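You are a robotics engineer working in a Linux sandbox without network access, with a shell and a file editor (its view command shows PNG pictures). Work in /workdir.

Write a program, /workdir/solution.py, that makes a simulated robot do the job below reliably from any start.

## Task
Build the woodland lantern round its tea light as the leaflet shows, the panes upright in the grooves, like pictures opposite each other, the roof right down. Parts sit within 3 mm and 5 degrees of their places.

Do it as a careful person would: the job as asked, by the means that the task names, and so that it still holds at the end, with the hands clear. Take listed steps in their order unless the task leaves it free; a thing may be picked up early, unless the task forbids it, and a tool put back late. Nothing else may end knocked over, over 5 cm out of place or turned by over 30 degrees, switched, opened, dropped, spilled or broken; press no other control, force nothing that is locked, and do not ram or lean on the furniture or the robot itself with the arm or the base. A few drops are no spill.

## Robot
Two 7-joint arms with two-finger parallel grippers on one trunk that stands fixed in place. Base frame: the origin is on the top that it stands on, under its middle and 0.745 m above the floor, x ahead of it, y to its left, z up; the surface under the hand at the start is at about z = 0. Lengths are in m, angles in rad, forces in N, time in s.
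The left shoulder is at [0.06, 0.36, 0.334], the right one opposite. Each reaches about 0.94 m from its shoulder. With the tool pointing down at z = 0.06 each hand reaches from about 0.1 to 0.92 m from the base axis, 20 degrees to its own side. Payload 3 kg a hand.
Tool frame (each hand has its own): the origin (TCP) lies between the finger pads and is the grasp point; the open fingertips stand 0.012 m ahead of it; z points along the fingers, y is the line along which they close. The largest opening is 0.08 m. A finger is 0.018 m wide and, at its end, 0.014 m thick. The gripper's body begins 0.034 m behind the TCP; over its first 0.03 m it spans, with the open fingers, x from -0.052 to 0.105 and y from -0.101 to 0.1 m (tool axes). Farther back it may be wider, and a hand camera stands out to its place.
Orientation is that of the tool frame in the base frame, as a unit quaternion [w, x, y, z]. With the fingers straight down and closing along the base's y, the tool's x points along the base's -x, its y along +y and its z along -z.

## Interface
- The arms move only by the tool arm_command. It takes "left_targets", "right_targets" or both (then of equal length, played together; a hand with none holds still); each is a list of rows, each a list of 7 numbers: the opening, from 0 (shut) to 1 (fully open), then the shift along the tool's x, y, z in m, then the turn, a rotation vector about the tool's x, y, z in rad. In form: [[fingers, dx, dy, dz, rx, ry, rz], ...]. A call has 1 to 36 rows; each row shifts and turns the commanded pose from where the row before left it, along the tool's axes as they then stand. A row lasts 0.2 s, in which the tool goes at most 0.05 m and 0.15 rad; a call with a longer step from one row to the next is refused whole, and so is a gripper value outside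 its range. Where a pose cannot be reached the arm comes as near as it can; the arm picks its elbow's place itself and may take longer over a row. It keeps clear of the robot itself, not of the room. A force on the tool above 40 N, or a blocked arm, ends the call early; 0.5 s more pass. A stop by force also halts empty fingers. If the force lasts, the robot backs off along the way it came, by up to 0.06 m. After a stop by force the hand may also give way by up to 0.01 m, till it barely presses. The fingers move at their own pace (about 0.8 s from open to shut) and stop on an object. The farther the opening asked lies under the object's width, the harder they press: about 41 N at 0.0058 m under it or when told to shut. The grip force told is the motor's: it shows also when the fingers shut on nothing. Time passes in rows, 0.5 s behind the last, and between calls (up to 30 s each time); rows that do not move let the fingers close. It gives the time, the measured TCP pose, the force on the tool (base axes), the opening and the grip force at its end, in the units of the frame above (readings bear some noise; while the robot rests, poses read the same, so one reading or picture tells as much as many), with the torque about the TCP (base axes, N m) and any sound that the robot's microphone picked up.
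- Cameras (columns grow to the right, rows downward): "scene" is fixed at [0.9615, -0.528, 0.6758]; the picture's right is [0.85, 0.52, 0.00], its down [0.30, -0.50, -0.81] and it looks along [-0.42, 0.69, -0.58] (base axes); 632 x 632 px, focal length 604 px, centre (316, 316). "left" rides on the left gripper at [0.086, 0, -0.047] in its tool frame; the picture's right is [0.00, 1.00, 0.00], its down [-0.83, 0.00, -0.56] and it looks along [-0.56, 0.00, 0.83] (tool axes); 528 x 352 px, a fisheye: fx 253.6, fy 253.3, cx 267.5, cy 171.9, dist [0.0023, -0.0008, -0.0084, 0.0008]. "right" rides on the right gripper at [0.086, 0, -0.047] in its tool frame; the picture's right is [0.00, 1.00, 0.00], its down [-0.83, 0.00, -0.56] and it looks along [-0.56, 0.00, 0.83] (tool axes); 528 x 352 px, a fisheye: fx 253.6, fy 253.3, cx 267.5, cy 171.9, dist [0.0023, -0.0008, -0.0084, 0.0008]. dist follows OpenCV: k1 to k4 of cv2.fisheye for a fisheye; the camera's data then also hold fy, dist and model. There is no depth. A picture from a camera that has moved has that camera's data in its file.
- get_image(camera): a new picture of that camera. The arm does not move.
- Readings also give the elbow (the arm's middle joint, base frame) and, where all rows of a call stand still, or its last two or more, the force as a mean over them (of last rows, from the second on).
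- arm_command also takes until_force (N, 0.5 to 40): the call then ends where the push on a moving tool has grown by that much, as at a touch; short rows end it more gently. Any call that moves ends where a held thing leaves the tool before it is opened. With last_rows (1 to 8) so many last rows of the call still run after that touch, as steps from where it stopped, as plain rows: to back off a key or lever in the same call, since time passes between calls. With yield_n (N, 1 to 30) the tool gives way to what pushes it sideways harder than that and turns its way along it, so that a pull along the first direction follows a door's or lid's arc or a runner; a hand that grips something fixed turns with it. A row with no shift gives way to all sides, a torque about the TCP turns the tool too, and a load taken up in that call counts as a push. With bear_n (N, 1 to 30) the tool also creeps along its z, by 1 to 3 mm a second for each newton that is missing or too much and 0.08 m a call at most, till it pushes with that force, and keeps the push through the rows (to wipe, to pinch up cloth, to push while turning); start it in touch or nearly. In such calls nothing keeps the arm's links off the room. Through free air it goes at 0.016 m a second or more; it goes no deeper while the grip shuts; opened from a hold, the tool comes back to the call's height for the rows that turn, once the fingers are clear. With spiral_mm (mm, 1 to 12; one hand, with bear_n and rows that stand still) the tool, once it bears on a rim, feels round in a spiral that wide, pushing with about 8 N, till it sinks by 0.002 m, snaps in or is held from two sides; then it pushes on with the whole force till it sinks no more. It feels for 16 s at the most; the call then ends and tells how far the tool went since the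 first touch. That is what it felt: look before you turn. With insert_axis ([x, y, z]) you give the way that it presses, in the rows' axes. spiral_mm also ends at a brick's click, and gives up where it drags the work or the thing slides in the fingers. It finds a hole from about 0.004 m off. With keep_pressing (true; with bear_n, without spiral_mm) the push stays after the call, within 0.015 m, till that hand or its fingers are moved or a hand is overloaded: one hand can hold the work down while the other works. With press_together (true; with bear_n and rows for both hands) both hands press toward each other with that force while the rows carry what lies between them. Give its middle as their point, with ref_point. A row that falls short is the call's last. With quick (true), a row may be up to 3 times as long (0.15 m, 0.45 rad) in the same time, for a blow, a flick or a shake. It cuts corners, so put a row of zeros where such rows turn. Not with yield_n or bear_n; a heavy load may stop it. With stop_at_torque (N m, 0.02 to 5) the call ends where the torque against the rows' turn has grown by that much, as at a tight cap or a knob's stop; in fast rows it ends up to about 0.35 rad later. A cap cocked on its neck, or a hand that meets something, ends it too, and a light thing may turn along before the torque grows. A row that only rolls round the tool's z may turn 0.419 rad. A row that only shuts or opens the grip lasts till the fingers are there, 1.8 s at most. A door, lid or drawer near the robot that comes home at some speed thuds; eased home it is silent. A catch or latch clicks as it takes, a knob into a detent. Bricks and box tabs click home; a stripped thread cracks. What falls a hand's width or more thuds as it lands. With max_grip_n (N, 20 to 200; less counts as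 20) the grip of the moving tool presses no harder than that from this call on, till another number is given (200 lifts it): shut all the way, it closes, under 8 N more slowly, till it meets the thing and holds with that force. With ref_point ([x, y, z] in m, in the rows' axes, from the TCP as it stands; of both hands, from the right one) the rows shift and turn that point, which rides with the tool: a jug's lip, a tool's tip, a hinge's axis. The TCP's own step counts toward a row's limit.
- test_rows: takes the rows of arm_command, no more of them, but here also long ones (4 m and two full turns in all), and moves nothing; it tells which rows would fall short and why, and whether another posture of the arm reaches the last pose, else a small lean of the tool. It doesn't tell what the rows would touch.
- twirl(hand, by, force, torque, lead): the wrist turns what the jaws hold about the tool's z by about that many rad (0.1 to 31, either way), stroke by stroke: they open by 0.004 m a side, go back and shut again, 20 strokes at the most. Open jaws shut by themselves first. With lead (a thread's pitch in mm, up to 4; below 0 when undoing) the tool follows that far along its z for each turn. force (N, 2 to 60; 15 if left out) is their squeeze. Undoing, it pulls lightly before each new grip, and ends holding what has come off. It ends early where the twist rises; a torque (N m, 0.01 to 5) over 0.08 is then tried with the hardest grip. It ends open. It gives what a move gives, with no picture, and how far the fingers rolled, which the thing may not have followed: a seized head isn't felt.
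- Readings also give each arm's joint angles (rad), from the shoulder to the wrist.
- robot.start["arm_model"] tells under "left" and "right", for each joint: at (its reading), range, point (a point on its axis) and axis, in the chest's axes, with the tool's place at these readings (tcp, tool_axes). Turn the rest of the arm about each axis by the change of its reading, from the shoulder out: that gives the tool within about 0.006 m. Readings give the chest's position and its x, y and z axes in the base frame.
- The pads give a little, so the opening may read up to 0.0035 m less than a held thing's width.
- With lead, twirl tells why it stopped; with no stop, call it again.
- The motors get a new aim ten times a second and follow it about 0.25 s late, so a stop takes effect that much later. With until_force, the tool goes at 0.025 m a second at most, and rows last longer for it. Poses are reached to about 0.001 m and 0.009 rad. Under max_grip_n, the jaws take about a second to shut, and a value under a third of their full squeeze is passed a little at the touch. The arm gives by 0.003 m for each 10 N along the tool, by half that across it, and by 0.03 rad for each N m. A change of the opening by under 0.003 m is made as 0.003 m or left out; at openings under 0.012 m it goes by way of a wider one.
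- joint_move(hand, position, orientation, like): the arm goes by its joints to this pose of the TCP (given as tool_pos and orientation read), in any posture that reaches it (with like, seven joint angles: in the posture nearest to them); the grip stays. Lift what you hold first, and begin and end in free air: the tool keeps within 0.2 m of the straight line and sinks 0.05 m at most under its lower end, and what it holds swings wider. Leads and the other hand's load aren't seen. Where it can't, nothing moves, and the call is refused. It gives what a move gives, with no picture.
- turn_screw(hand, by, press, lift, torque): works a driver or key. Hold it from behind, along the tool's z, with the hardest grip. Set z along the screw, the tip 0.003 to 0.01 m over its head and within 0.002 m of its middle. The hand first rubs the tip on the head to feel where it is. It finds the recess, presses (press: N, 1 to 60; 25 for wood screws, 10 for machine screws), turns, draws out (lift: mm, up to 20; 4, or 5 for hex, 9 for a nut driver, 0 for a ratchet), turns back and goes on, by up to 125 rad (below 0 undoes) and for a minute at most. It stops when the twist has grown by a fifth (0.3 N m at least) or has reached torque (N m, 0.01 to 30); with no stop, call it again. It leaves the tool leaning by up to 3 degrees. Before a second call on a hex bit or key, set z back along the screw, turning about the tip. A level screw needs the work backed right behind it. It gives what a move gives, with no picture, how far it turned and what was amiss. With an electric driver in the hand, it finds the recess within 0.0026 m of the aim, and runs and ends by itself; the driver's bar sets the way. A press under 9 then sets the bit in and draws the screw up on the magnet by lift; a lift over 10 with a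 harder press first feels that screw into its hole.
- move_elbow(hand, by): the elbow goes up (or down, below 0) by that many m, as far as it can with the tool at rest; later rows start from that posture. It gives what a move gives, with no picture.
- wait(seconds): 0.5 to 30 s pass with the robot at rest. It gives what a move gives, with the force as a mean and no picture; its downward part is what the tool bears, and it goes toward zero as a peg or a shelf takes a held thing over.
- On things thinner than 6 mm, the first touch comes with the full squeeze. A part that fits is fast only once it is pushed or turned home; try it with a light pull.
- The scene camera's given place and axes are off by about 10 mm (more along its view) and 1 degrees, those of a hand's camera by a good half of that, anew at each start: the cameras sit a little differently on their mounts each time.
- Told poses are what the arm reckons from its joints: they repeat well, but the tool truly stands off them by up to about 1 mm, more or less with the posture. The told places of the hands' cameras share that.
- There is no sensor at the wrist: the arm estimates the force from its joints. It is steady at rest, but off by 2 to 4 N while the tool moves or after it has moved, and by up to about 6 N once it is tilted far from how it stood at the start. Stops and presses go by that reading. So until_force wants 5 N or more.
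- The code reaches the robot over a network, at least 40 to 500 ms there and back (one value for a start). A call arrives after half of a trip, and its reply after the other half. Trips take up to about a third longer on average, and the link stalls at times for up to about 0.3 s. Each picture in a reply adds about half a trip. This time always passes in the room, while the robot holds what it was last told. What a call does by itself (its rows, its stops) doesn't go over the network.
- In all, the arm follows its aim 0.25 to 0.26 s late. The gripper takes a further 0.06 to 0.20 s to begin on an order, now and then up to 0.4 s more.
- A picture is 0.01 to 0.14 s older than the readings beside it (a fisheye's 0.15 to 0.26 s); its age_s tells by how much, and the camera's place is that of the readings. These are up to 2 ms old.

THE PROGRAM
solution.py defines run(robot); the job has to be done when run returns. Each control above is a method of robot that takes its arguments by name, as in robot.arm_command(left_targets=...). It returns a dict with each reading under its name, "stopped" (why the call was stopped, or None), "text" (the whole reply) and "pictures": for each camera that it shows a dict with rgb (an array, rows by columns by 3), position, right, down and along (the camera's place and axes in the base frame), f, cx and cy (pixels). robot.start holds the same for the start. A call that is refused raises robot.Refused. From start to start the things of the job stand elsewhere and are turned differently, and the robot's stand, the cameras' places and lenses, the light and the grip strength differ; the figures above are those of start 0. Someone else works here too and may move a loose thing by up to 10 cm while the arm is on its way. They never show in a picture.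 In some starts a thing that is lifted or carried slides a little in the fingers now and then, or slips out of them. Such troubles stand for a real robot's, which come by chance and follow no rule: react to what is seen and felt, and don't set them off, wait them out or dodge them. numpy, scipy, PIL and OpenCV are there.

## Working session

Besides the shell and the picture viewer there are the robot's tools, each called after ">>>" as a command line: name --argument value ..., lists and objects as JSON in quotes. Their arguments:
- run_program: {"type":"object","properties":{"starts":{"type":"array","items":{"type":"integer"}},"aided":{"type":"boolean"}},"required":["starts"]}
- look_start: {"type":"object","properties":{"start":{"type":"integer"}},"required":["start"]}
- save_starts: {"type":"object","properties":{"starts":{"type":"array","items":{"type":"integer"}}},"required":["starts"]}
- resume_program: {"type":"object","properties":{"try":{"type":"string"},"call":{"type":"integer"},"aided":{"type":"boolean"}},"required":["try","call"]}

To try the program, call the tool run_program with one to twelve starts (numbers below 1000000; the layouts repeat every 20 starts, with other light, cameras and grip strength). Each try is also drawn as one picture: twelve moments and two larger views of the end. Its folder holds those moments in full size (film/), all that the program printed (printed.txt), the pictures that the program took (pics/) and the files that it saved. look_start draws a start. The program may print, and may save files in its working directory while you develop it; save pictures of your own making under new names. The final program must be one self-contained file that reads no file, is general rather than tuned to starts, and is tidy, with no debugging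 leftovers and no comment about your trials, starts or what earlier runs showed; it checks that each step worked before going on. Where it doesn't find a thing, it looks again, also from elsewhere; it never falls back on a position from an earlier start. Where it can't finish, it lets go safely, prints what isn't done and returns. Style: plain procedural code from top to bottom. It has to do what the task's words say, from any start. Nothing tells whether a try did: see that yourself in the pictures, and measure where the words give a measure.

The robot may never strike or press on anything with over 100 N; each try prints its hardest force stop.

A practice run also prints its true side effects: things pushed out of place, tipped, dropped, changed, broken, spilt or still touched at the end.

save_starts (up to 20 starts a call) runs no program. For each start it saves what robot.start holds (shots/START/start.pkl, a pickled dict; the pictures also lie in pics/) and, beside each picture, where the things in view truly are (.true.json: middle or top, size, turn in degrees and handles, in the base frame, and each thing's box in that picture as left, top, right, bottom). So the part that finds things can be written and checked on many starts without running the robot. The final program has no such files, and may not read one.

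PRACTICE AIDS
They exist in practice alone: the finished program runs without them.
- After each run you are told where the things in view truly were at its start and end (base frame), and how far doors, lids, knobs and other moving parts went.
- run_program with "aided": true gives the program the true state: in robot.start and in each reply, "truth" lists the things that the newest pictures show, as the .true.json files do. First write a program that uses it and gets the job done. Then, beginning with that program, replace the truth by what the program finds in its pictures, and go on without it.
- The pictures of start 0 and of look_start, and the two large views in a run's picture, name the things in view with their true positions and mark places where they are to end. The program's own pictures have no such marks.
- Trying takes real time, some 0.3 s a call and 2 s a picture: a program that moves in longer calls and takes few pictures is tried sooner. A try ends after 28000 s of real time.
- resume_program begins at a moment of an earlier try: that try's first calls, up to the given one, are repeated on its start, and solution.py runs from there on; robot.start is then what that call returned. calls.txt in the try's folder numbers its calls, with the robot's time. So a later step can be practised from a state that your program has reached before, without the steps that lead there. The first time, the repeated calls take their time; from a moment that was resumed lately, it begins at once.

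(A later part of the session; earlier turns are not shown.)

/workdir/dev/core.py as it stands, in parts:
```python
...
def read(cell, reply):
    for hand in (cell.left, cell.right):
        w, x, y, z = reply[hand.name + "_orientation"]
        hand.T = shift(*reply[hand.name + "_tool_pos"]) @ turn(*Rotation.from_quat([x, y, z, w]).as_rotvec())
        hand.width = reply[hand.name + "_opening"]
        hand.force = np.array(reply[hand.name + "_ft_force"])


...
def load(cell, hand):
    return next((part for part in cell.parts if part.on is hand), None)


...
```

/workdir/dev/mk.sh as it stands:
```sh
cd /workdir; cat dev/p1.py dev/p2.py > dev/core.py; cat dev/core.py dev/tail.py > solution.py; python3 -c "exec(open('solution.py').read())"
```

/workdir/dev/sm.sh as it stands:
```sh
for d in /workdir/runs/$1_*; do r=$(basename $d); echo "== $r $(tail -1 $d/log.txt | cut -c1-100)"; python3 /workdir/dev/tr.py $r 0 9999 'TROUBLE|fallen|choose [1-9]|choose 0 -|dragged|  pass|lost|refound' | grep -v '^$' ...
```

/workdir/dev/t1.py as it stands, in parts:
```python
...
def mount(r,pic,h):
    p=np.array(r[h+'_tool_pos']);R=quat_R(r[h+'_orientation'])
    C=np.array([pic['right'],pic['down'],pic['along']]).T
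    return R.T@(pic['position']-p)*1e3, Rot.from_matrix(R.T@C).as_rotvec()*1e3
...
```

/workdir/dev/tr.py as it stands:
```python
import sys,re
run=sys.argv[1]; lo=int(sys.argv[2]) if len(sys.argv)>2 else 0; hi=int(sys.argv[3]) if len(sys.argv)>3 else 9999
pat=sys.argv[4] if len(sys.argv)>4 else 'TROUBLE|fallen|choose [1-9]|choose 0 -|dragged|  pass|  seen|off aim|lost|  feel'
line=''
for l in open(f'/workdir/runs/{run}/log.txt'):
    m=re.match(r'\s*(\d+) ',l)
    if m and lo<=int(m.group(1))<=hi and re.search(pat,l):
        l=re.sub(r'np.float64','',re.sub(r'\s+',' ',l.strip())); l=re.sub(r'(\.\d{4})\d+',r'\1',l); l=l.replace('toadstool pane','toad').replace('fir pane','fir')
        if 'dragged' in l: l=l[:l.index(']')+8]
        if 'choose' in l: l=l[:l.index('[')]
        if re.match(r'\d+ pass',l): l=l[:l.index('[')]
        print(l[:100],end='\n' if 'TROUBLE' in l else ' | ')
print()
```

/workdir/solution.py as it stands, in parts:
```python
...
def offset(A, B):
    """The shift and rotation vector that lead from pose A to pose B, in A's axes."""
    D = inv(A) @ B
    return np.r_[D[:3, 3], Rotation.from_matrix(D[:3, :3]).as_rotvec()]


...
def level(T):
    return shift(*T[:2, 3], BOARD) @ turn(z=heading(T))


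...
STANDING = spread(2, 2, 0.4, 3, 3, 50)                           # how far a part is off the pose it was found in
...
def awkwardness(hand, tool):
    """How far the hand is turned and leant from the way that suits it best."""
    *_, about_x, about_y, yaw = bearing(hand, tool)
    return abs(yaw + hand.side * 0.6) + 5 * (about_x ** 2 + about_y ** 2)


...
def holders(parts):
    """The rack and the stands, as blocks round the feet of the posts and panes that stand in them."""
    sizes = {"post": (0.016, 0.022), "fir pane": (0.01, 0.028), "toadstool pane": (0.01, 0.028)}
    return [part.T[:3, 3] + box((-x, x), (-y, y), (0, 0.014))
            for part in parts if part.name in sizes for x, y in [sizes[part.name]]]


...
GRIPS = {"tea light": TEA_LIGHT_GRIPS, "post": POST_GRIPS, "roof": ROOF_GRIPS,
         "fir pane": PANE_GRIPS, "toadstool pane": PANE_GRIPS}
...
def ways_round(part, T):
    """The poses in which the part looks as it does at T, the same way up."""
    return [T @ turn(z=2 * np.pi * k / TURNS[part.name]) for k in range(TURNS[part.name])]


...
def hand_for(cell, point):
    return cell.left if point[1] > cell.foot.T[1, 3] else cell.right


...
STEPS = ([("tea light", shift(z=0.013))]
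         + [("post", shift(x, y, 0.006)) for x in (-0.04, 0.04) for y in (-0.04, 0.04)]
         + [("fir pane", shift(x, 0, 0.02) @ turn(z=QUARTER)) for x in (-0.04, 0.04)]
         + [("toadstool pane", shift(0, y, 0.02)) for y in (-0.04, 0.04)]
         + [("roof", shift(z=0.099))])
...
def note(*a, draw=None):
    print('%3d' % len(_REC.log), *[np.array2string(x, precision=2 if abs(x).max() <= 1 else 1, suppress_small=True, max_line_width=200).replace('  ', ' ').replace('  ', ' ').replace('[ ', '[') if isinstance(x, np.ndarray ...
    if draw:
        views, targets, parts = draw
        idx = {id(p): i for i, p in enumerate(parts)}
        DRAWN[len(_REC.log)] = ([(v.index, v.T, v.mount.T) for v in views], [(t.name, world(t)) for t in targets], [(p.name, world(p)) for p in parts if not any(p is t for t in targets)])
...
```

View /workdir/runs/025_start88/film.png

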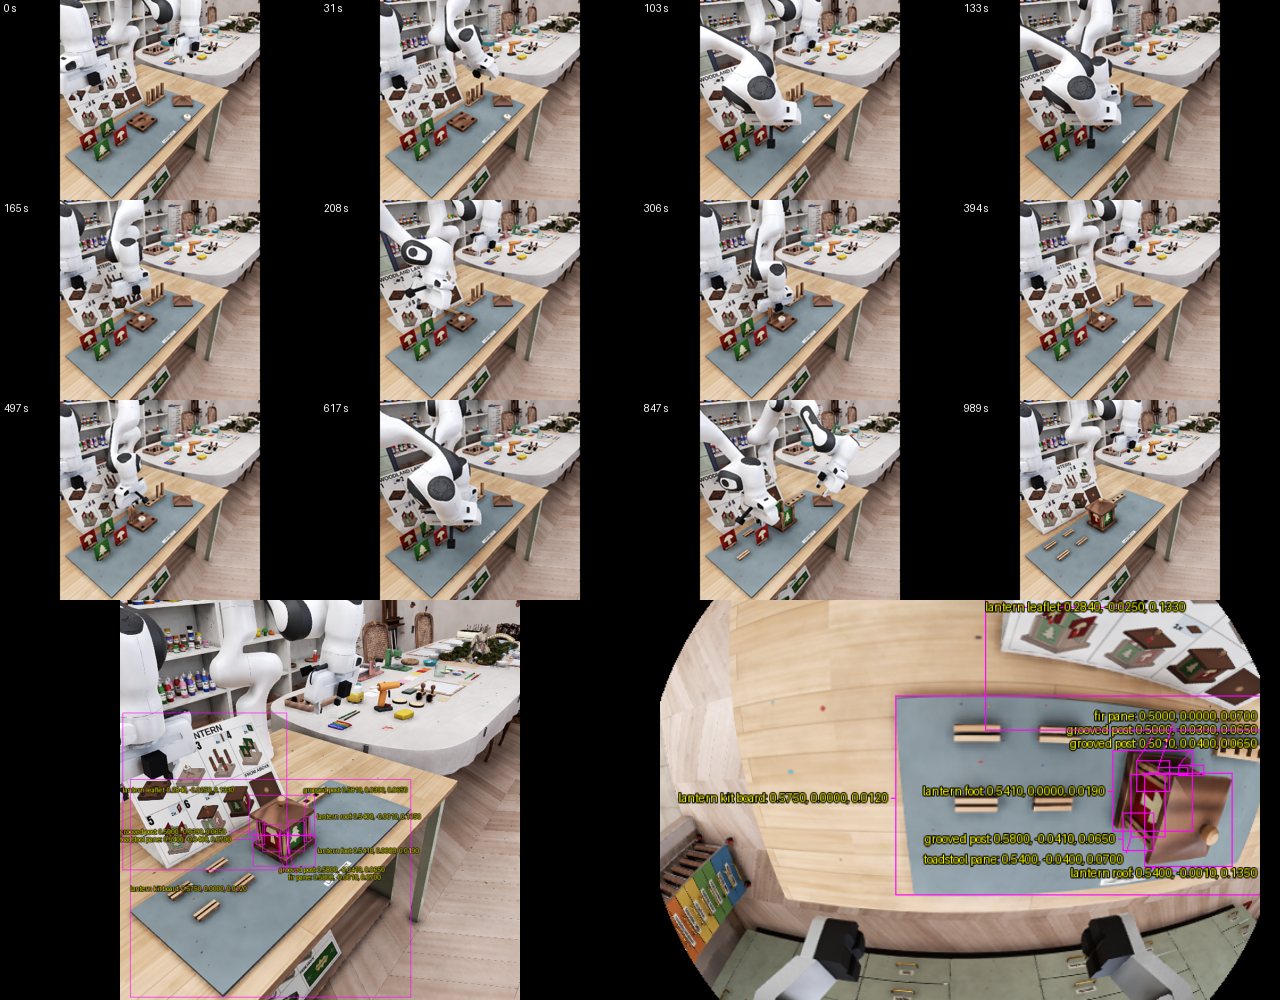

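```bash
cd /workdir && cat dev/dv.py; cat dev/exp5.py; for f in dev/exp2.py dev/exp3.py dev/exp4.py; do echo "--- $f"; head -20 $f | cut -c1-200; done; sh dev/sm.sh 024 700 | grep -A1 -E "86|89|91"
```

```text
import sys,pickle,cv2,numpy as np,time,glob
np.set_printoptions(precision=3,suppress=True,linewidth=200)
exec(open('/workdir/dev/p1.py').read()+open('/workdir/dev/p2.py').read())
class Replay:
    class Refused(Exception): pass
    def __init__(s,run): s.log=pickle.load(open(f'/workdir/runs/{run}/log.pkl','rb')); s.start=s.log[0][2]; s.i=0
    def __getattr__(s,k):
        def f(**kw):
            s.i+=1
            if s.i>=len(s.log) or s.log[s.i][0]!=k: raise EOFError(f'diverged at {s.i}')
            return s.log[s.i][2]
        return f
def newcell(robot):
    left, right = (Record(name=name, side=side, on=None, opening=0.08, gain=np.ones(3), mount=Record(T=MOUNT, on=None)) for name, side in (("left", 1), ("right", -1)))
    cell = Record(robot=robot, left=left, right=right, foot=None, parts=[]); read(cell,robot.start); return cell
def allviews(run):
    R=Replay(run); cell=newcell(R); out=[]
    for i,(k,kw,r) in enumerate(R.log[1:],1):
        if k=='get_image' and kw['camera']!='scene':
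            R.i=i-1; v=look(cell,getattr(cell,kw['camera'])); v.h=kw['camera']; v.i=i; v.truth=r.get('truth'); out.append(v)
        elif 'clock' in r: read(cell,r)
    return cell,out
def overlay(v,targets,parts,Z=3,reach=2,pad=12,size=None):
    im=cv2.resize(np.clip(v.image,0,255).astype(np.uint8),None,fx=Z,fy=Z,interpolation=cv2.INTER_CUBIC); U=[]
    for t in targets:
        P,m,g,c=edge_misses(v,t,parts,reach)
        if not len(P): continue
        uv=pixels(v,apply(inv(camera(v)),P)); U.append(uv)
        for a,mm,cc in zip(uv,m,c):
            cv2.circle(im,tuple(np.round((a+.5)*Z-.5).astype(int)),max(1,Z//3),(0,0,255) if cc<.1 else (0,255,0) if abs(mm)<.6 else (255,255,0) if abs(mm)<1.2 else (255,0,255),-1)
    if size:
        U=np.concatenate(U) if U else np.array([[0,0],[528,352]]); lo,hi=U.min(0)-pad,U.max(0)+pad; c=(lo+hi)/2; s=min(size[0]/(hi-lo)[0],size[1]/(hi-lo)[1])/Z
        M=np.array([[s,0,size[0]/2-s*Z*c[0]],[0,s,size[1]/2-s*Z*c[1]]]); im=cv2.warpAffine(im,M,size,flags=cv2.INTER_AREA if s<1 else cv2.INTER_LINEAR)
    return im
def sheet(ims,cols=3,out='/workdir/pics/a.png'):
    ims=[np.clip(i,0,255).astype(np.uint8) for i in ims]
    while len(ims)%cols: ims.append(ims[0]*0)
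    cv2.imwrite(out,np.vstack([np.hstack(ims[k:k+cols]) for k in range(0,len(ims),cols)])[...,::-1])
def mkpart(name,x,y,z=BOARD,yaw=0): return Record(name=name,T=shift(x,y,z)@turn(z=yaw),on=None)
class Rerun:
    def __init__(s,run): s.D=pickle.load(open(f'/workdir/runs/{run}/drawn.pkl','rb')); s.R=Replay(run)
    def cellat(s,i):
        cell=newcell(s.R); read(cell,[r for k,kw,r in s.R.log[:i] if 'clock' in r][-1]); return cell
    def viewat(s,i):
        cell=s.cellat(i); s.R.i=i-1; hand=getattr(cell,s.R.log[i][1]['camera'])
        v=look(cell,hand); v.truth=s.R.log[i][2].get('truth'); v.index=i; return v
    def get(s,a):
        views,targets,others=s.D[a]; V=[]
        for i,t,m in views:
            v=s.viewat(i); v.T=t; v.mount=Record(T=m,on=None); V.append(v)
        return V,[Record(name=n,T=t,on=None) for n,t in targets],[Record(name=n,T=t,on=None) for n,t in others]
def crop(v,p,half,size=450):
    uv=pixels(v,apply(inv(camera(v)),[p]))[0]; z=size/(2*half*253/norm(camera(v)[:3,3]-p))
    return cv2.warpAffine(v.image,np.array([[z,0,size/2-z*uv[0]],[0,z,size/2-z*uv[1]]]),(size,size),flags=cv2.INTER_CUBIC)
def final(s):
    X=Rerun(s); a=max(X.D); V,T,O=X.get(a); tr={}
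    for v in V:
        for t in v.truth: tr[(t['name'],tuple(np.round(t['centre'],2)))]=t
    return X,V,O,list(tr.values())
def closest(V,p,n=1):
    p=np.array(p); ok=[v for v in V if in_picture(v,pixels(v,apply(inv(camera(v)),[p])))[0] and not any(hidden(apply(inv(T),[p]),apply(inv(T),camera(v)[:3,3]),s,.01)[0] for T,S,_ in v.hands for s in S)]
    return sorted(ok,key=lambda v:norm(camera(v)[:3,3]-p))[:n]
def firstviews(X,V):
    """the earliest views from the same poses"""
    out=[]
    for v in V:
        cam=X.R.log[v.index][1]['camera']; best=None
        for i,(k,kw,r) in enumerate(X.R.log[:70]):
            if k=='get_image' and kw['camera']==cam:
                d=norm(offset(getattr(X.cellat(i),cam).T,v.told))
                if best is None or d<best[0]: best=(d,i)
        w=X.viewat(best[1]); w.mount=v.mount; w.d=best[0]; out.append(w)
    return out

_set_in = set_in
_state = {'done': set()}
def set_in(cell, hand, part, seat):
    if 'rng' not in _state:
        _state['rng'] = np.random.default_rng(int(cell.robot.start['pictures']['left']['rgb'].sum()))
    k = len(steps_left(cell)); rng = _state['rng']
    if part.name.endswith('pane') and k not in _state['done']:
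        _state['done'].add(k)
        if rng.random() < (0.25 if k == 5 else 0.7): DROP.append((rng.random() * 0.9, part.grip.width))
    _set_in(cell, hand, part, seat)
--- dev/exp2.py

def post6(hand,T):
    lean=unit(np.cross((0,0,-1),T[:3,2]))*np.arccos(np.clip(-T[2,2],-1,1))
    return lean
def P6(p,lx,ly,yaw): return shift(*p)@turn(lx,ly,0)@turn(z=yaw)@turn(y=np.pi)
def rows_for(hand,path):
    path=[hand.aim]+path
    return [[1,*offset(A,B).tolist()] for A,B in zip(path,path[1:])]
def _run(robot):
    left, right = (Record(name=name, side=side, on=None, opening=0.08, gain=np.ones(3), mount=Record(T=MOUNT, on=None)) for name, side in (("left", 1), ("right", -1)))
    cell = Record(robot=robot, left=left, right=right, middle=np.array([0.5, 0, BOARD]))
    read(cell, robot.start); left.aim, right.aim = left.T, right.T
    for h in (left,right): move(cell,h,[resting_pose(cell,h)])
    first=True
    for h in (left,right):
        for p in ((0.42,0.2,0.1),(0.6,0.0,0.1),(0.6,0.25,0.1)):
            p=(p[0],p[1]*h.side,p[2])
            for sg in (1,-1):
                yaws=-0.6*h.side+sg*np.arange(0,3.7,0.2)
                r=robot.test_rows(**{h.name+'_targets':rows_for(h,[P6(p,0,0,y) for y in yaws])})
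--- dev/exp3.py

TIP = {'tea light': 1.2, 'roof': 1.75}
_set_in3 = set_in; _build3 = build
def build(cell):
    global STEPS
    STEPS = STEPS[:1] if cell.middle[0] > 0.52 else STEPS[1:5] + STEPS[-1:]
    _build3(cell)
def set_in(cell, hand, part, seat):
    if part.name in TIP:
        pitch = TIP.pop(part.name); F = cell.foot.T[:3, 3]
        travel(cell, hand, tool_pose(F + (0.09, 0.15, 0.11 if part.name == 'tea light' else 0.13), -1.57, -pitch))
        move(cell, hand, [hand.aim] * 3, 0.08); move(cell, hand, [backed(hand.aim, 0.04)]); move(cell, hand, [hand.aim], 0)
        raise Trouble('injected tip')
    _set_in3(cell, hand, part, seat)
--- dev/exp4.py

def build(cell):
    first_survey(cell); hand = cell.right; F = cell.foot.T[:3, 3]
    part = max((p for p in cell.parts if p.name.endswith('pane')), key=lambda p: p.T[0, 3] + p.T[1, 3])
    name = part.name
    pick(cell, hand, part, choose_grip(cell, hand, part))
    travel(cell, hand, tool_pose(F + (0.11, -0.15, 0.075), 0, 0) @ turn(z=1.57) @ turn(x=0.25)); move(cell, hand, [hand.aim] * 3, 0.03)
    move(cell, hand, [raised(hand.aim, 0.1)]); forget(cell, part)
    def truth():
        tr = cell.robot.get_image(camera='scene')['truth']
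        t = [t for t in tr if t['name'] == name and t['tilt'] > 45]; b = [t for t in tr if 'board' in t['name']]
        return (np.array(t[0]['centre']), t[0]['yaw'], b[0]['centre']) if t else (None, 0, 0)
    travel(cell, hand, resting_pose(cell, hand), 0)
    c, yaw, b = truth(); note('start', c, yaw, b)
    for pitch, opening, force, pace, wait in [(0,0,6,.008,0),(0,0,6,.008,4),(0.25,0,6,.008,4),(-0.4,0,6,.008,4),(0,0,4,.008,4),(0.25,0,4,.008,4),(0,0,6,.003,4),(0.25,0,6,.003,4),(0,0.03,6,.008,4),(0,0
        way = np.array([0, -0.07 if c[1] > F[1] - 0.2 else 0.07, 0]); way[0] = np.clip(F[0] + 0.13 - c[0], -.03, .03)
        tool = backed(tool_pose(c + (0, 0, 0.0015), np.pi * 0, pitch), FINGERTIP)
        travel(cell, hand, raised(tool, 0.03), opening); move(cell, hand, [raised(tool, 0.012)]); lower(cell, hand, 0.025, 6)
        if force: move(cell, hand, [hand.aim] * wait + [shift(*way) @ hand.aim], pace=pace, bear_n=force)
        else: move(cell, hand, [raised(hand.aim, -0.0015), shift(*way) @ raised(hand.aim, -0.0015)], pace=pace)
166 !inj 196 post 0.77 [459 234 60] tilt 1|233 !inj 263 fir 0.75 [473 -102 44] tilt 89|263 choose 20 4 |269 pass 0.0200 | 

== 024_start86 679   rest right [-0.1 -0.5 0.3 -2.2 0.3 1.8] [0.2 -0.2 0.1 2.3 0.1 1.2 0.3] None
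42 !inj 72 tea light 0.91 [563 86 48] tilt 2|106 !inj 254 !SLIP 284 fir 0.89 [513 -13 17] tilt 82|310 !noroom 340 fir 0.89 [514. -12 16] tilt 83|340 !noroom 370 fir 0.87 [513 -12 15] tilt 83|370 !noroom 400 fir 0.85 [514 -13 16] tilt 83|400 !noroom 430 fir 0.88 [513 -13 17. ] tilt 83|430 !noroom 460 fir 0.88 [513 -12 16] tilt 83|460 !noroom 490 fir 0 [513 -12 15] tilt 83|490 !noroom 520 fir 0.83 [514 -12 16] tilt 82|520 !noroom 550 fir 0.89 [514 -13 16] tilt 83|550 !noroom 580 fir 0.89 [513 -12 16] tilt 83|580 !noroom 610 fir 0.89 [514 -12 16] tilt 83|610 !noroom 640 fir 0.85 [513 -13. 17. ] tilt 81|640 !noroom 670 fir 0.88 [513 -13 17] tilt 83|670 !noroom 

--
73 !inj 103 post 0.53 [373. 139 17. ] tilt 90|111 dragged [27 -11 0. ] None [|111 !noroom 141 post 0.56 [398 127 18] tilt 91|149 dragged [138 57 0. ] stoppe|149 !noroom 179 post 0.69 [404 130 17] tilt 90|188 dragged [138 57 0. ] None [|188 !noroom 218 post 0.55 [406 130 17] tilt 90|218 post 0.56 [418. 291 58] tilt 3|227 dragged [138 57 0. ] None [|227 !noroom 257 post 0.57 [427 135 17] tilt 90|257 choose 12 3 |264 pass 0.0039 |307 !it is not where it was seen 337 post 0.67 [418 293 59] tilt 1|424 !inj 454 fir 0.89 [397 -41 10] tilt 89|454 choose 68 2 |461 pass 0.0059 | 

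--
156 !inj 248 !inj 278 fir 0.95 [615 -166 10] tilt 91|286 dragged [92 -38 0. ] None [|286 !noroom 316 fir 0 [623 -170. 10] tilt 90|324 dragged [70 -70 0. ] None [|324 !noroom 354 fir 0.79 [665 -211. 9] tilt 91|354 choose 91 5 |361 !SETDOWN 393 fir 0.82 [670 -304 9] tilt 89|393 choose 60 5 |400 pass 0.0057 |496 !inj 529 !it is not where it was seen 

== 024_start89 712   rest right [-0.1 -0.3 -0.4 3.8 -1.7 2.4] [0.1 -0.2 0. 2.3 0. 1.2 0.1] None
41 !inj 71 tea light 0.76 [543 1 45] tilt 22|107 !inj 137 post 0.81 [494 -21 79] tilt 0|230 !SLIP 260 post 0.87 [526 200 17. ] tilt 90|260 choose 6 3 |267 pass 0.0187 |314 !inj 344 fir 0.91 [515 -139 15] tilt 91|373 !noroom 403 fir 0.87 [515 -138. 13] tilt 93|403 !noroom 433 fir 0.91 [515 -138 16] tilt 90|433 !noroom 463 fir 0 [515 -138 15] tilt 91|463 !noroom 493 fir 0 [515 -139 15] tilt 91|493 !noroom 523 fir 0.89 [515 -139 16] tilt 91|523 !noroom 553 fir 0.92 [515 -138 15] tilt 90|553 !noroom 583 fir 0.89 [515 -139 14] tilt 91|583 !noroom 613 fir 0.89 [515 -139 16. ] tilt 91|613 !noroom 643 fir 0.89 [515 -138 14] tilt 92|643 !noroom 673 fir 0.85 [514 -139. 14] tilt 92|673 !noroom 703 fir 

--
42 !inj 219 !inj 333 !inj 363 toad 0.94 [522 -297 18] tilt 95|363 choose 30 1 |370 pass 0.0102 |373 !SLIP 403 toad 0.94 [500 -220 17] tilt 90|412 dragged [138 -57 0. ] None [|412 !noroom 442 toad 0.79 [635. -271. 9] tilt 91|442 choose 30 6 |449 pass 0.0097 | 

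== 024_start91 740   rest right [0.1 0.2 -0.2 0.2 -3.6 -2. ] [0.1 -0.2 0.1 2.3 0. 1.2 0.1] None
75 !inj 105 post 0.91 [500 -41 65] tilt 1|311 !inj 341 toad 0 [427 -131 14] tilt 100|341 !noroom 371 toad 0.94 [428 -131 14. ] tilt 99|371 !noroom 401 toad 0.92 [428 -130 14] tilt 100|401 !noroom 431 toad 0.95 [428 -130 13] tilt 99|431 !noroom 461 toad 0.91 [428 -131 14] tilt 99|461 !noroom 491 toad 0.95 [428 -130 14] tilt 99|491 !noroom 521 toad 0.93 [428 -130 13] tilt 100|521 !noroom 551 toad 0.95 [428 -130 14] tilt 100|551 !noroom 581 toad 0.91 [428. -131 14] tilt 99|581 !noroom 611 toad 0.95 [428 -131 14] tilt 100|611 !noroom 641 toad 0.94 [428 -130 14. ] tilt 99|641 !noroom 671 toad 0.93 [428 -130 13] tilt 99|671 !noroom 701 toad 0.91 [428. -131 14] tilt 99|701 !noroom 731 toad 0.93 [42
```

```bash
cd /workdir && head -5 runs/024_start89/calls.txt; python3 - <<'E'
import pickle
for run,i in (('024_start86',284),('024_start89',344),('024_start91',341)):
    log=pickle.load(open(f'/workdir/runs/{run}/log.pkl','rb'))
    print(run,[(j,log[j][0],log[j][2].get('clock')) for j in range(i-2,i+2)])
    L=open(f'/workdir/runs/{run}/calls.txt').read().splitlines()
    print(*[l[:80] for l in L[i-2:i+5]],sep='\n')
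    print(log[0][2]['truth'][1])
E
```

```text
1 1.0 s arm_command
2 1.9 s arm_command
3 2.0 s get_image
4 4.0 s get_image
5 9.3 s arm_command
024_start86 [(282, 'joint_move', 537.6), (283, 'arm_command', 538.6), (284, 'arm_command', 564.0), (285, 'arm_command', 569.0)]
283 536.0 s get_image
284 537.6 s joint_move
285 538.6 s arm_command
286 564.0 s arm_command
287 569.0 s arm_command
288 569.2 s get_image
289 570.4 s arm_command
{'name': 'grooved post', 'centre': [0.46, 0.246, 0.059], 'size': [0.016, 0.016, 0.1], 'yaw': 90.0, 'tilt': 0, 'foot_top_z': [0.009, 0.109]}
024_start89 [(342, 'joint_move', 593.5), (343, 'arm_command', 594.2), (344, 'arm_command', 618.3), (345, 'arm_command', 623.1)]
343 592.2 s arm_command
344 592.3 s get_image
345 593.5 s joint_move
346 594.2 s arm_command
347 618.3 s arm_command
348 623.1 s arm_command
349 623.1 s get_image
{'name': 'grooved post', 'centre': [0.46, 0.146, 0.059], 'size': [0.016, 0.016, 0.1], 'yaw': 90.0, 'tilt': 0, 'foot_top_z': [0.009, 0.109]}
024_start91 [(339, 'joint_move', 567.6), (340, 'arm_command', 568.5), (341, 'arm_command', 587.1), (342, 'arm_command', 588.3)]
340 565.9 s get_image
341 567.6 s joint_move
342 568.5 s arm_command
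343 587.1 s arm_command
344 588.3 s arm_command
345 589.7 s arm_command
346 590.6 s arm_command
{'name': 'grooved post', 'centre': [0.46, 0.146, 0.059], 'size': [0.016, 0.016, 0.1], 'yaw': 90.0, 'tilt': 0, 'foot_top_z': [0.009, 0.109]}
```

```bash
cd /workdir && cat > dev/exp6.py <<'E'

_build6 = build
def build(cell):
    """resume with the state that the earlier try knew"""
    run, i = {563: ('024_start86', 284), 538: ('024_start86', 284), 594: ('024_start89', 344), 568: ('024_start91', 341)}[int(cell.robot.start['clock'])]
    D = _pickle.load(open(f'/workdir/runs/{run}/drawn.pkl', 'rb')); log = _pickle.load(open(f'/workdir/runs/{run}/log.pkl', 'rb'))
    for h in (cell.left, cell.right): h.posture = list(log[0][2][h.name + '_joint angles'])
    for a in D:
        if a <= i:
            for k, _, m in D[a][0]: getattr(cell, log[k][1]['camera']).mount.T = m
    parts = [Record(name=n, T=T, on=None, loose=STANDING) for n, T in D[i][2]]
    cell.foot = foot = next(p for p in parts if p.name == 'foot'); cell.parts = parts; F = cell.middle = level(foot.T)[:3, 3]
    first = [Record(name=n, T=T) for n, T in D[min(D)][2]]
    cell.holders = holders(first); cell.calibrated = True
    for p in parts:
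        for name, seat in STEPS:
            if name == p.name and p.on is None and norm((foot.T @ seat - p.T)[:3, 3]) < 0.005:
                p.T = p.seat = min(ways_round(p, seat), key=lambda T: norm(offset(foot.T @ T, p.T))); p.on = foot
                src = [q for q in first if q.name == name and all(norm((q.T - o.T)[:2, 3]) > 0.01 for o in parts if o.on is None)]
                if name != 'tea light':
                    q = src[0]; first = [o for o in first if o is not q]
                    p.source = min((T @ GRIPS[name][0].T for T in ways_round(q, q.T)), key=lambda T: awkwardness(hand_for(cell, T[:3, 3]), T))
    note('state', [(p.name, p.on is foot) for p in parts])
    _build6(cell)
E
sh dev/mk.sh && cat dev/exp6.py >> solution.py
```

```text
(no output)
```

>>> resume_program --try "024_start89" --call 346 --aided true

```text
start 89: the program ran to its end; ended at 638 s after 30 calls; force stops 0; side effects: none; picture: runs/026_start89/film.png
truly, at the start (base frame, m): electric tea light middle [0.717, 0.107, 0.028], turned 168.0 degrees; grooved post middle [0.46, 0.146, 0.059], turned 90.0 degrees; grooved post middle [0.46, 0.192, 0.059], turned 90.0 degrees; grooved post middle [0.46, 0.238, 0.059], turned 90.0 degrees; grooved post middle [0.46, 0.284, 0.059], turned 90.0 degrees; fir pane middle [0.465, -0.165, 0.05], turned 90.0 degrees; toadstool pane middle [0.465, -0.27, 0.05], turned 90.0 degrees; toadstool pane middle [0.56, -0.165, 0.05], turned 90.0 degrees; fir pane middle [0.56, -0.27, 0.05], turned 90.0 degrees; lantern roof middle [0.606, 0.261, 0.036], turned -59.0 degrees; lantern leaflet middle [0.292, -0.1, 0.133], turned 90.0 degrees; lantern foot middle [0.54, 0.0, 0.019], turned 90.0 degrees; lantern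 kit board middle [0.575, 0.0, 0.012], turned 90.0 degrees
truly, at the end (base frame, m): electric tea light middle [0.541, -0.001, 0.041], turned 91.0 degrees; grooved post middle [0.5, -0.041, 0.065], turned 90.0 degrees; grooved post middle [0.5, 0.039, 0.065], turned 180.0 degrees; grooved post middle [0.58, -0.041, 0.065], turned 180.0 degrees; grooved post middle [0.58, 0.039, 0.065], turned 90.0 degrees; fir pane middle [0.515, -0.138, 0.016], turned 1.0 degrees; toadstool pane middle [0.465, -0.27, 0.05], turned 90.0 degrees; toadstool pane middle [0.56, -0.165, 0.05], turned 90.0 degrees; fir pane middle [0.56, -0.27, 0.05], turned 90.0 degrees; lantern roof middle [0.606, 0.261, 0.036], turned -59.0 degrees; lantern leaflet middle [0.292, -0.1, 0.133], turned 90.0 degrees; lantern foot middle [0.54, -0.001, 0.019], turned 90.0 degrees; lantern kit board middle [0.575, 0.0, 0.012], turned 90.0 degrees
                                    ^^^^^^^
AttributeError: 'types.SimpleNamespace' object has no attribute 'share'
 calls 31 cpu 19
```

```bash
cd /workdir && sed -i 's/on=None, loose=STANDING) for n/on=None, loose=STANDING, share=1) for n/' dev/exp6.py && sh dev/mk.sh && cat dev/exp6.py >> solution.py
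```

```text
(no output)
```

>>> resume_program --try "024_start89" --call 346 --aided true

```text
start 89: the program ran to its end; ended at 1374 s after 409 calls; force stops 4, the hardest at 55 N; side effects: none; picture: runs/027_start89/film.png
truly, at the start (base frame, m): electric tea light middle [0.717, 0.107, 0.028], turned 168.0 degrees; grooved post middle [0.46, 0.146, 0.059], turned 90.0 degrees; grooved post middle [0.46, 0.192, 0.059], turned 90.0 degrees; grooved post middle [0.46, 0.238, 0.059], turned 90.0 degrees; grooved post middle [0.46, 0.284, 0.059], turned 90.0 degrees; fir pane middle [0.465, -0.165, 0.05], turned 90.0 degrees; toadstool pane middle [0.465, -0.27, 0.05], turned 90.0 degrees; toadstool pane middle [0.56, -0.165, 0.05], turned 90.0 degrees; fir pane middle [0.56, -0.27, 0.05], turned 90.0 degrees; lantern roof middle [0.606, 0.261, 0.036], turned -59.0 degrees; lantern leaflet middle [0.292, -0.1, 0.133], turned 90.0 degrees; lantern foot middle [0.54, 0.0, 0.019], turned 90.0 degrees; lantern kit board middle [0.575, 0.0, 0.012], turned 90.0 degrees
truly, at the end (base frame, m): grooved post middle [0.501, -0.041, 0.065], turned 90.0 degrees; grooved post middle [0.501, 0.038, 0.065], turned 180.0 degrees; grooved post middle [0.581, -0.041, 0.065], turned -180.0 degrees; grooved post middle [0.581, 0.039, 0.065], turned 90.0 degrees; fir pane middle [0.581, -0.002, 0.07], turned 90.0 degrees; toadstool pane middle [0.541, -0.041, 0.07], turned 0.0 degrees; fir pane middle [0.501, -0.002, 0.07], turned 90.0 degrees; lantern roof middle [0.541, -0.002, 0.135], turned 0.0 degrees; lantern leaflet middle [0.292, -0.1, 0.133], turned 90.0 degrees; lantern foot middle [0.541, -0.001, 0.019], turned 90.0 degrees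; lantern kit board middle [0.575, 0.0, 0.012], turned 90.0 degrees
408   gauge [1. 1. 0.76 0.57] seat [-0.2 0.1 -0.3 -3.5 2.1 0.5]
410 done
 calls 410 cpu 161
```

>>> resume_program --try "024_start86" --call 285 --aided true

```text
start 86: the program ran to its end; ended at 1107 s after 285 calls; force stops 0; side effects: none; picture: runs/028_start86/film.png
truly, at the start (base frame, m): electric tea light middle [0.68, 0.186, 0.028], turned 48.0 degrees; grooved post middle [0.46, 0.246, 0.059], turned 90.0 degrees; grooved post middle [0.46, 0.292, 0.059], turned 90.0 degrees; grooved post middle [0.46, 0.338, 0.059], turned 90.0 degrees; grooved post middle [0.46, 0.384, 0.059], turned 90.0 degrees; fir pane middle [0.465, -0.065, 0.05], turned 90.0 degrees; toadstool pane middle [0.465, -0.17, 0.05], turned 90.0 degrees; toadstool pane middle [0.56, -0.065, 0.05], turned 90.0 degrees; fir pane middle [0.56, -0.17, 0.05], turned 90.0 degrees; lantern roof middle [0.573, 0.351, 0.036], turned -30.0 degrees; lantern foot middle [0.54, 0.1, 0.019], turned 90.0 degrees; lantern kit board middle [0.575, 0.1, 0.012], turned 90.0 degrees; lantern leaflet middle [0.279, 0.064, 0.133], turned 92.0 degrees
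truly, at the end (base frame, m): grooved post middle [0.5, 0.06, 0.065], turned -180.0 degrees; grooved post middle [0.5, 0.14, 0.065], turned -180.0 degrees; grooved post middle [0.58, 0.06, 0.065], turned -180.0 degrees; grooved post middle [0.58, 0.14, 0.065], turned 90.0 degrees; fir pane middle [0.581, 0.1, 0.07], turned 90.0 degrees; toadstool pane middle [0.54, 0.14, 0.07], turned 0.0 degrees; toadstool pane middle [0.541, 0.06, 0.07], turned 0.0 degrees; fir pane middle [0.5, 0.1, 0.07], turned 91.0 degrees; lantern roof middle [0.54, 0.1, 0.135], turned 0.0 degrees; lantern leaflet middle [0.279, 0.064, 0.133], turned 92.0 degrees; lantern foot middle [0.54, 0.1, 0.019], turned 90.0 degrees; lantern kit board middle [0.575, 0.1, 0.012], turned 90.0 degrees
284   gauge [1. 1. 0.7 0.58] seat [-0.3 -0.2 -0.2 -2.5 1.8 -2.2]
286 done
 calls 286 cpu 86
```

>>> resume_program --try "024_start91" --call 342 --aided true

```text
start 91: the program ran to its end; ended at 1277 s after 335 calls; force stops 0; side effects: none; picture: runs/029_start91/film.png
truly, at the start (base frame, m): electric tea light middle [0.62, 0.121, 0.028], turned 134.0 degrees; grooved post middle [0.46, 0.146, 0.059], turned 90.0 degrees; grooved post middle [0.46, 0.192, 0.059], turned 90.0 degrees; grooved post middle [0.46, 0.238, 0.059], turned 90.0 degrees; grooved post middle [0.46, 0.284, 0.059], turned 90.0 degrees; fir pane middle [0.465, -0.165, 0.05], turned 90.0 degrees; toadstool pane middle [0.465, -0.27, 0.05], turned 90.0 degrees; toadstool pane middle [0.56, -0.165, 0.05], turned 90.0 degrees; fir pane middle [0.56, -0.27, 0.05], turned 90.0 degrees; lantern roof middle [0.596, 0.268, 0.036], turned 131.0 degrees; lantern foot middle [0.54, 0.0, 0.019], turned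 90.0 degrees; lantern kit board middle [0.575, 0.0, 0.012], turned 90.0 degrees
truly, at the end (base frame, m): grooved post middle [0.501, -0.042, 0.065], turned 180.0 degrees; grooved post middle [0.502, 0.039, 0.065], turned 180.0 degrees; grooved post middle [0.581, -0.042, 0.065], turned 180.0 degrees; grooved post middle [0.581, 0.038, 0.065], turned 90.0 degrees; fir pane middle [0.501, -0.002, 0.07], turned 90.0 degrees; toadstool pane middle [0.542, 0.039, 0.07], turned 0.0 degrees; toadstool pane middle [0.541, -0.042, 0.07], turned 0.0 degrees; fir pane middle [0.581, -0.002, 0.07], turned 90.0 degrees; lantern roof middle [0.541, -0.002, 0.135], turned 180.0 degrees; lantern leaflet middle [0.28, -0.007, 0.133], turned 86.0 degrees; lantern foot middle [0.541, -0.002, 0.019], turned 90.0 degrees; lantern kit board middle [0.575, 0.0, 0.012], turned 90.0 degrees
334   gauge [1. 1. 0.81 0.5 ] seat [0.1 -0. -0.2 0.7 0.5 2.9]
336 done
 calls 336 cpu 144
```

```bash
cd /workdir && for r in 027_start89 028_start86 029_start91; do echo "== $r"; python3 dev/tr.py $r 0 9999 'TROUBLE|fallen|choose [1-9]|choose 0 -|dragged|  pass|aside|off aim'; done; python3 - <<'E'
import pickle
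log=pickle.load(open('/workdir/runs/027_start89/log.pkl','rb'))
for i,(k,kw,r) in enumerate(log):
    if r.get('stopped') and 'until' not in str(kw.keys()): print(i,k,{a:b for a,b in kw.items() if 'targets' not in a},r['stopped'][:200])
E
```

```text
== 027_start89
31 fallen fir 0.91 [515.5 -139.6 14.8] tilt 91 | 57 choose 31 4.3  | 63 aside toad [559.9 -271.3 75.8] | 69 TROUBLE there is no room to grip it
101 fallen toad 0.71 [556.2 -271.4 51. ] tilt 7 | 101 choose 41 5.3  | 107 TROUBLE the grip missed it
137 fallen fir 0.92 [520.9 -138.9 16.2] tilt 89 | 137 choose 31 2.9  | 144 TROUBLE it slipped from the fingers
149 off aim right [-1.4 -2.3 -6.1 -8.4 1. -5.6] [0.3 0.7 0.4] | 174 fallen fir 0.89 [523.2 -139.7 17. ] tilt 90 | 174 choose 31 3.5  | 181 TROUBLE it slipped from the fingers
186 off aim right [-0.3 -1.7 -5.9 -22.4 -0.8 -1.3] [-0.2 -0.3 -0.7] | 187 off aim right [-4.6 0.6 -2.1 0.2 20.4 -2. ] [0. 0.4 1.3] | 211 fallen fir 0.92 [524.1 -141. 16.7] tilt 90 | 211 choose 41 3.0  | 217 TROUBLE the grip missed it
247 fallen fir 0.91 [525.8 -141.6 16.5] tilt 90 | 247 choose 31 2.7  | 254 TROUBLE it has to be set down in the open and gripped anew
286 fallen fir 0.92 [672.2 -299.7 11.2] tilt 91 | 286 choose 30 5.6  | 293 pass 0.0098  | 
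== 028_start86
31 fallen fir 0.89 [514.4 -12.8 15.6] tilt 83 | 66 aside toad [559.9 -169.7 75.2] | 72 TROUBLE there is no room to grip it
104 fallen toad 0.65 [560.4 -169.6 51.4] tilt 3 | 113 dragged [200. 0. -4.6] 0 8 No | 114 dragged [200. 0. -4.6] 1 8 No | 115 dragged [200. 0. -4.6] 2 8 No | 116 dragged [200. 0. -4.6] 3 8 No | 117 dragged [200. 0. -4.6] 4 8 No | 118 dragged [200. 0. -4.6] 5 8 No | 119 dragged [200. 0. -4.6] 6 8 No | 120 dragged [200. 0. -4.6] 7 8 No | 120 TROUBLE there is no room to grip it
125 off aim right [0.8 0.2 4.8 0. -0. 0. ] [0.6 1. -1.6] | 150 fallen fir 0.81 [706.2 -11.1 10.4] tilt 90 | 150 choose 60 5.5  | 157 pass 0.0058  | 
== 029_start91
31 fallen toad 0.93 [428.5 -131. 14.2] tilt 100 | 40 dragged [27.7 -11.5 -7.1] 0 1 No | 40 TROUBLE there is no room to grip it
70 fallen toad 0.92 [435.9 -134.8 15.4] tilt 100 | 79 dragged [21.2 -21.2 -12.7] 0 1 No | 79 TROUBLE there is no room to grip it
84 off aim right [2. -0.8 4.1 1.1 2.6 1.8] [2.8 1.9 -2.8] | 109 fallen toad 0.91 [438.1 -139.7 16.4] tilt 102 | 118 dragged [11.5 -27.7 -14.2] 0 1 No | 118 TROUBLE there is no room to grip it
123 off aim right [2.2 -1.3 4.1 -1.2 8.1 0. ] [0.5 0.9 -3.6] | 148 fallen toad 0.92 [437.6 -142. 16.1] tilt 102 | 157 dragged [11.5 -27.7 -13.8] 0 1 No | 157 TROUBLE there is no room to grip it
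162 off aim right [1.8 -1.1 3.5 1.9 0.8 1.8] [1.3 -1. -0.8] | 187 fallen toad 0.94 [436.6 -146.5 15.5] tilt 100 | 196 dragged [27.7 -11.5 -9.1] 0 1 No | 196 TROUBLE there is no room to grip it
226 fallen toad 0.93 [440.2 -148.6 15.8] tilt 102 | 235 dragged [27.7 -11.5 -9.9] 0 1 No | 235 TROUBLE there is no room to grip it
265 fallen toad 0.91 [440.7 -143.3 16.8] tilt 103 | 265 choose 27 -1.6  | 272 pass 0.0096  | 
142 arm_command {'max_grip_n': 20} stopped in row 1 (right hand): the force on the tool passed its limit at 55 N (the readings are from after the stop); the commanded pose is now the measured one
179 arm_command {'max_grip_n': 20} stopped in row 1 (right hand): the force on the tool passed its limit at 52 N (the readings are from after the stop); the commanded pose is now the measured one
259 arm_command {} stopped in row 1 (right hand): the force on the tool passed its limit at 40 N (the readings are from after the stop); the commanded pose is now the measured one
```

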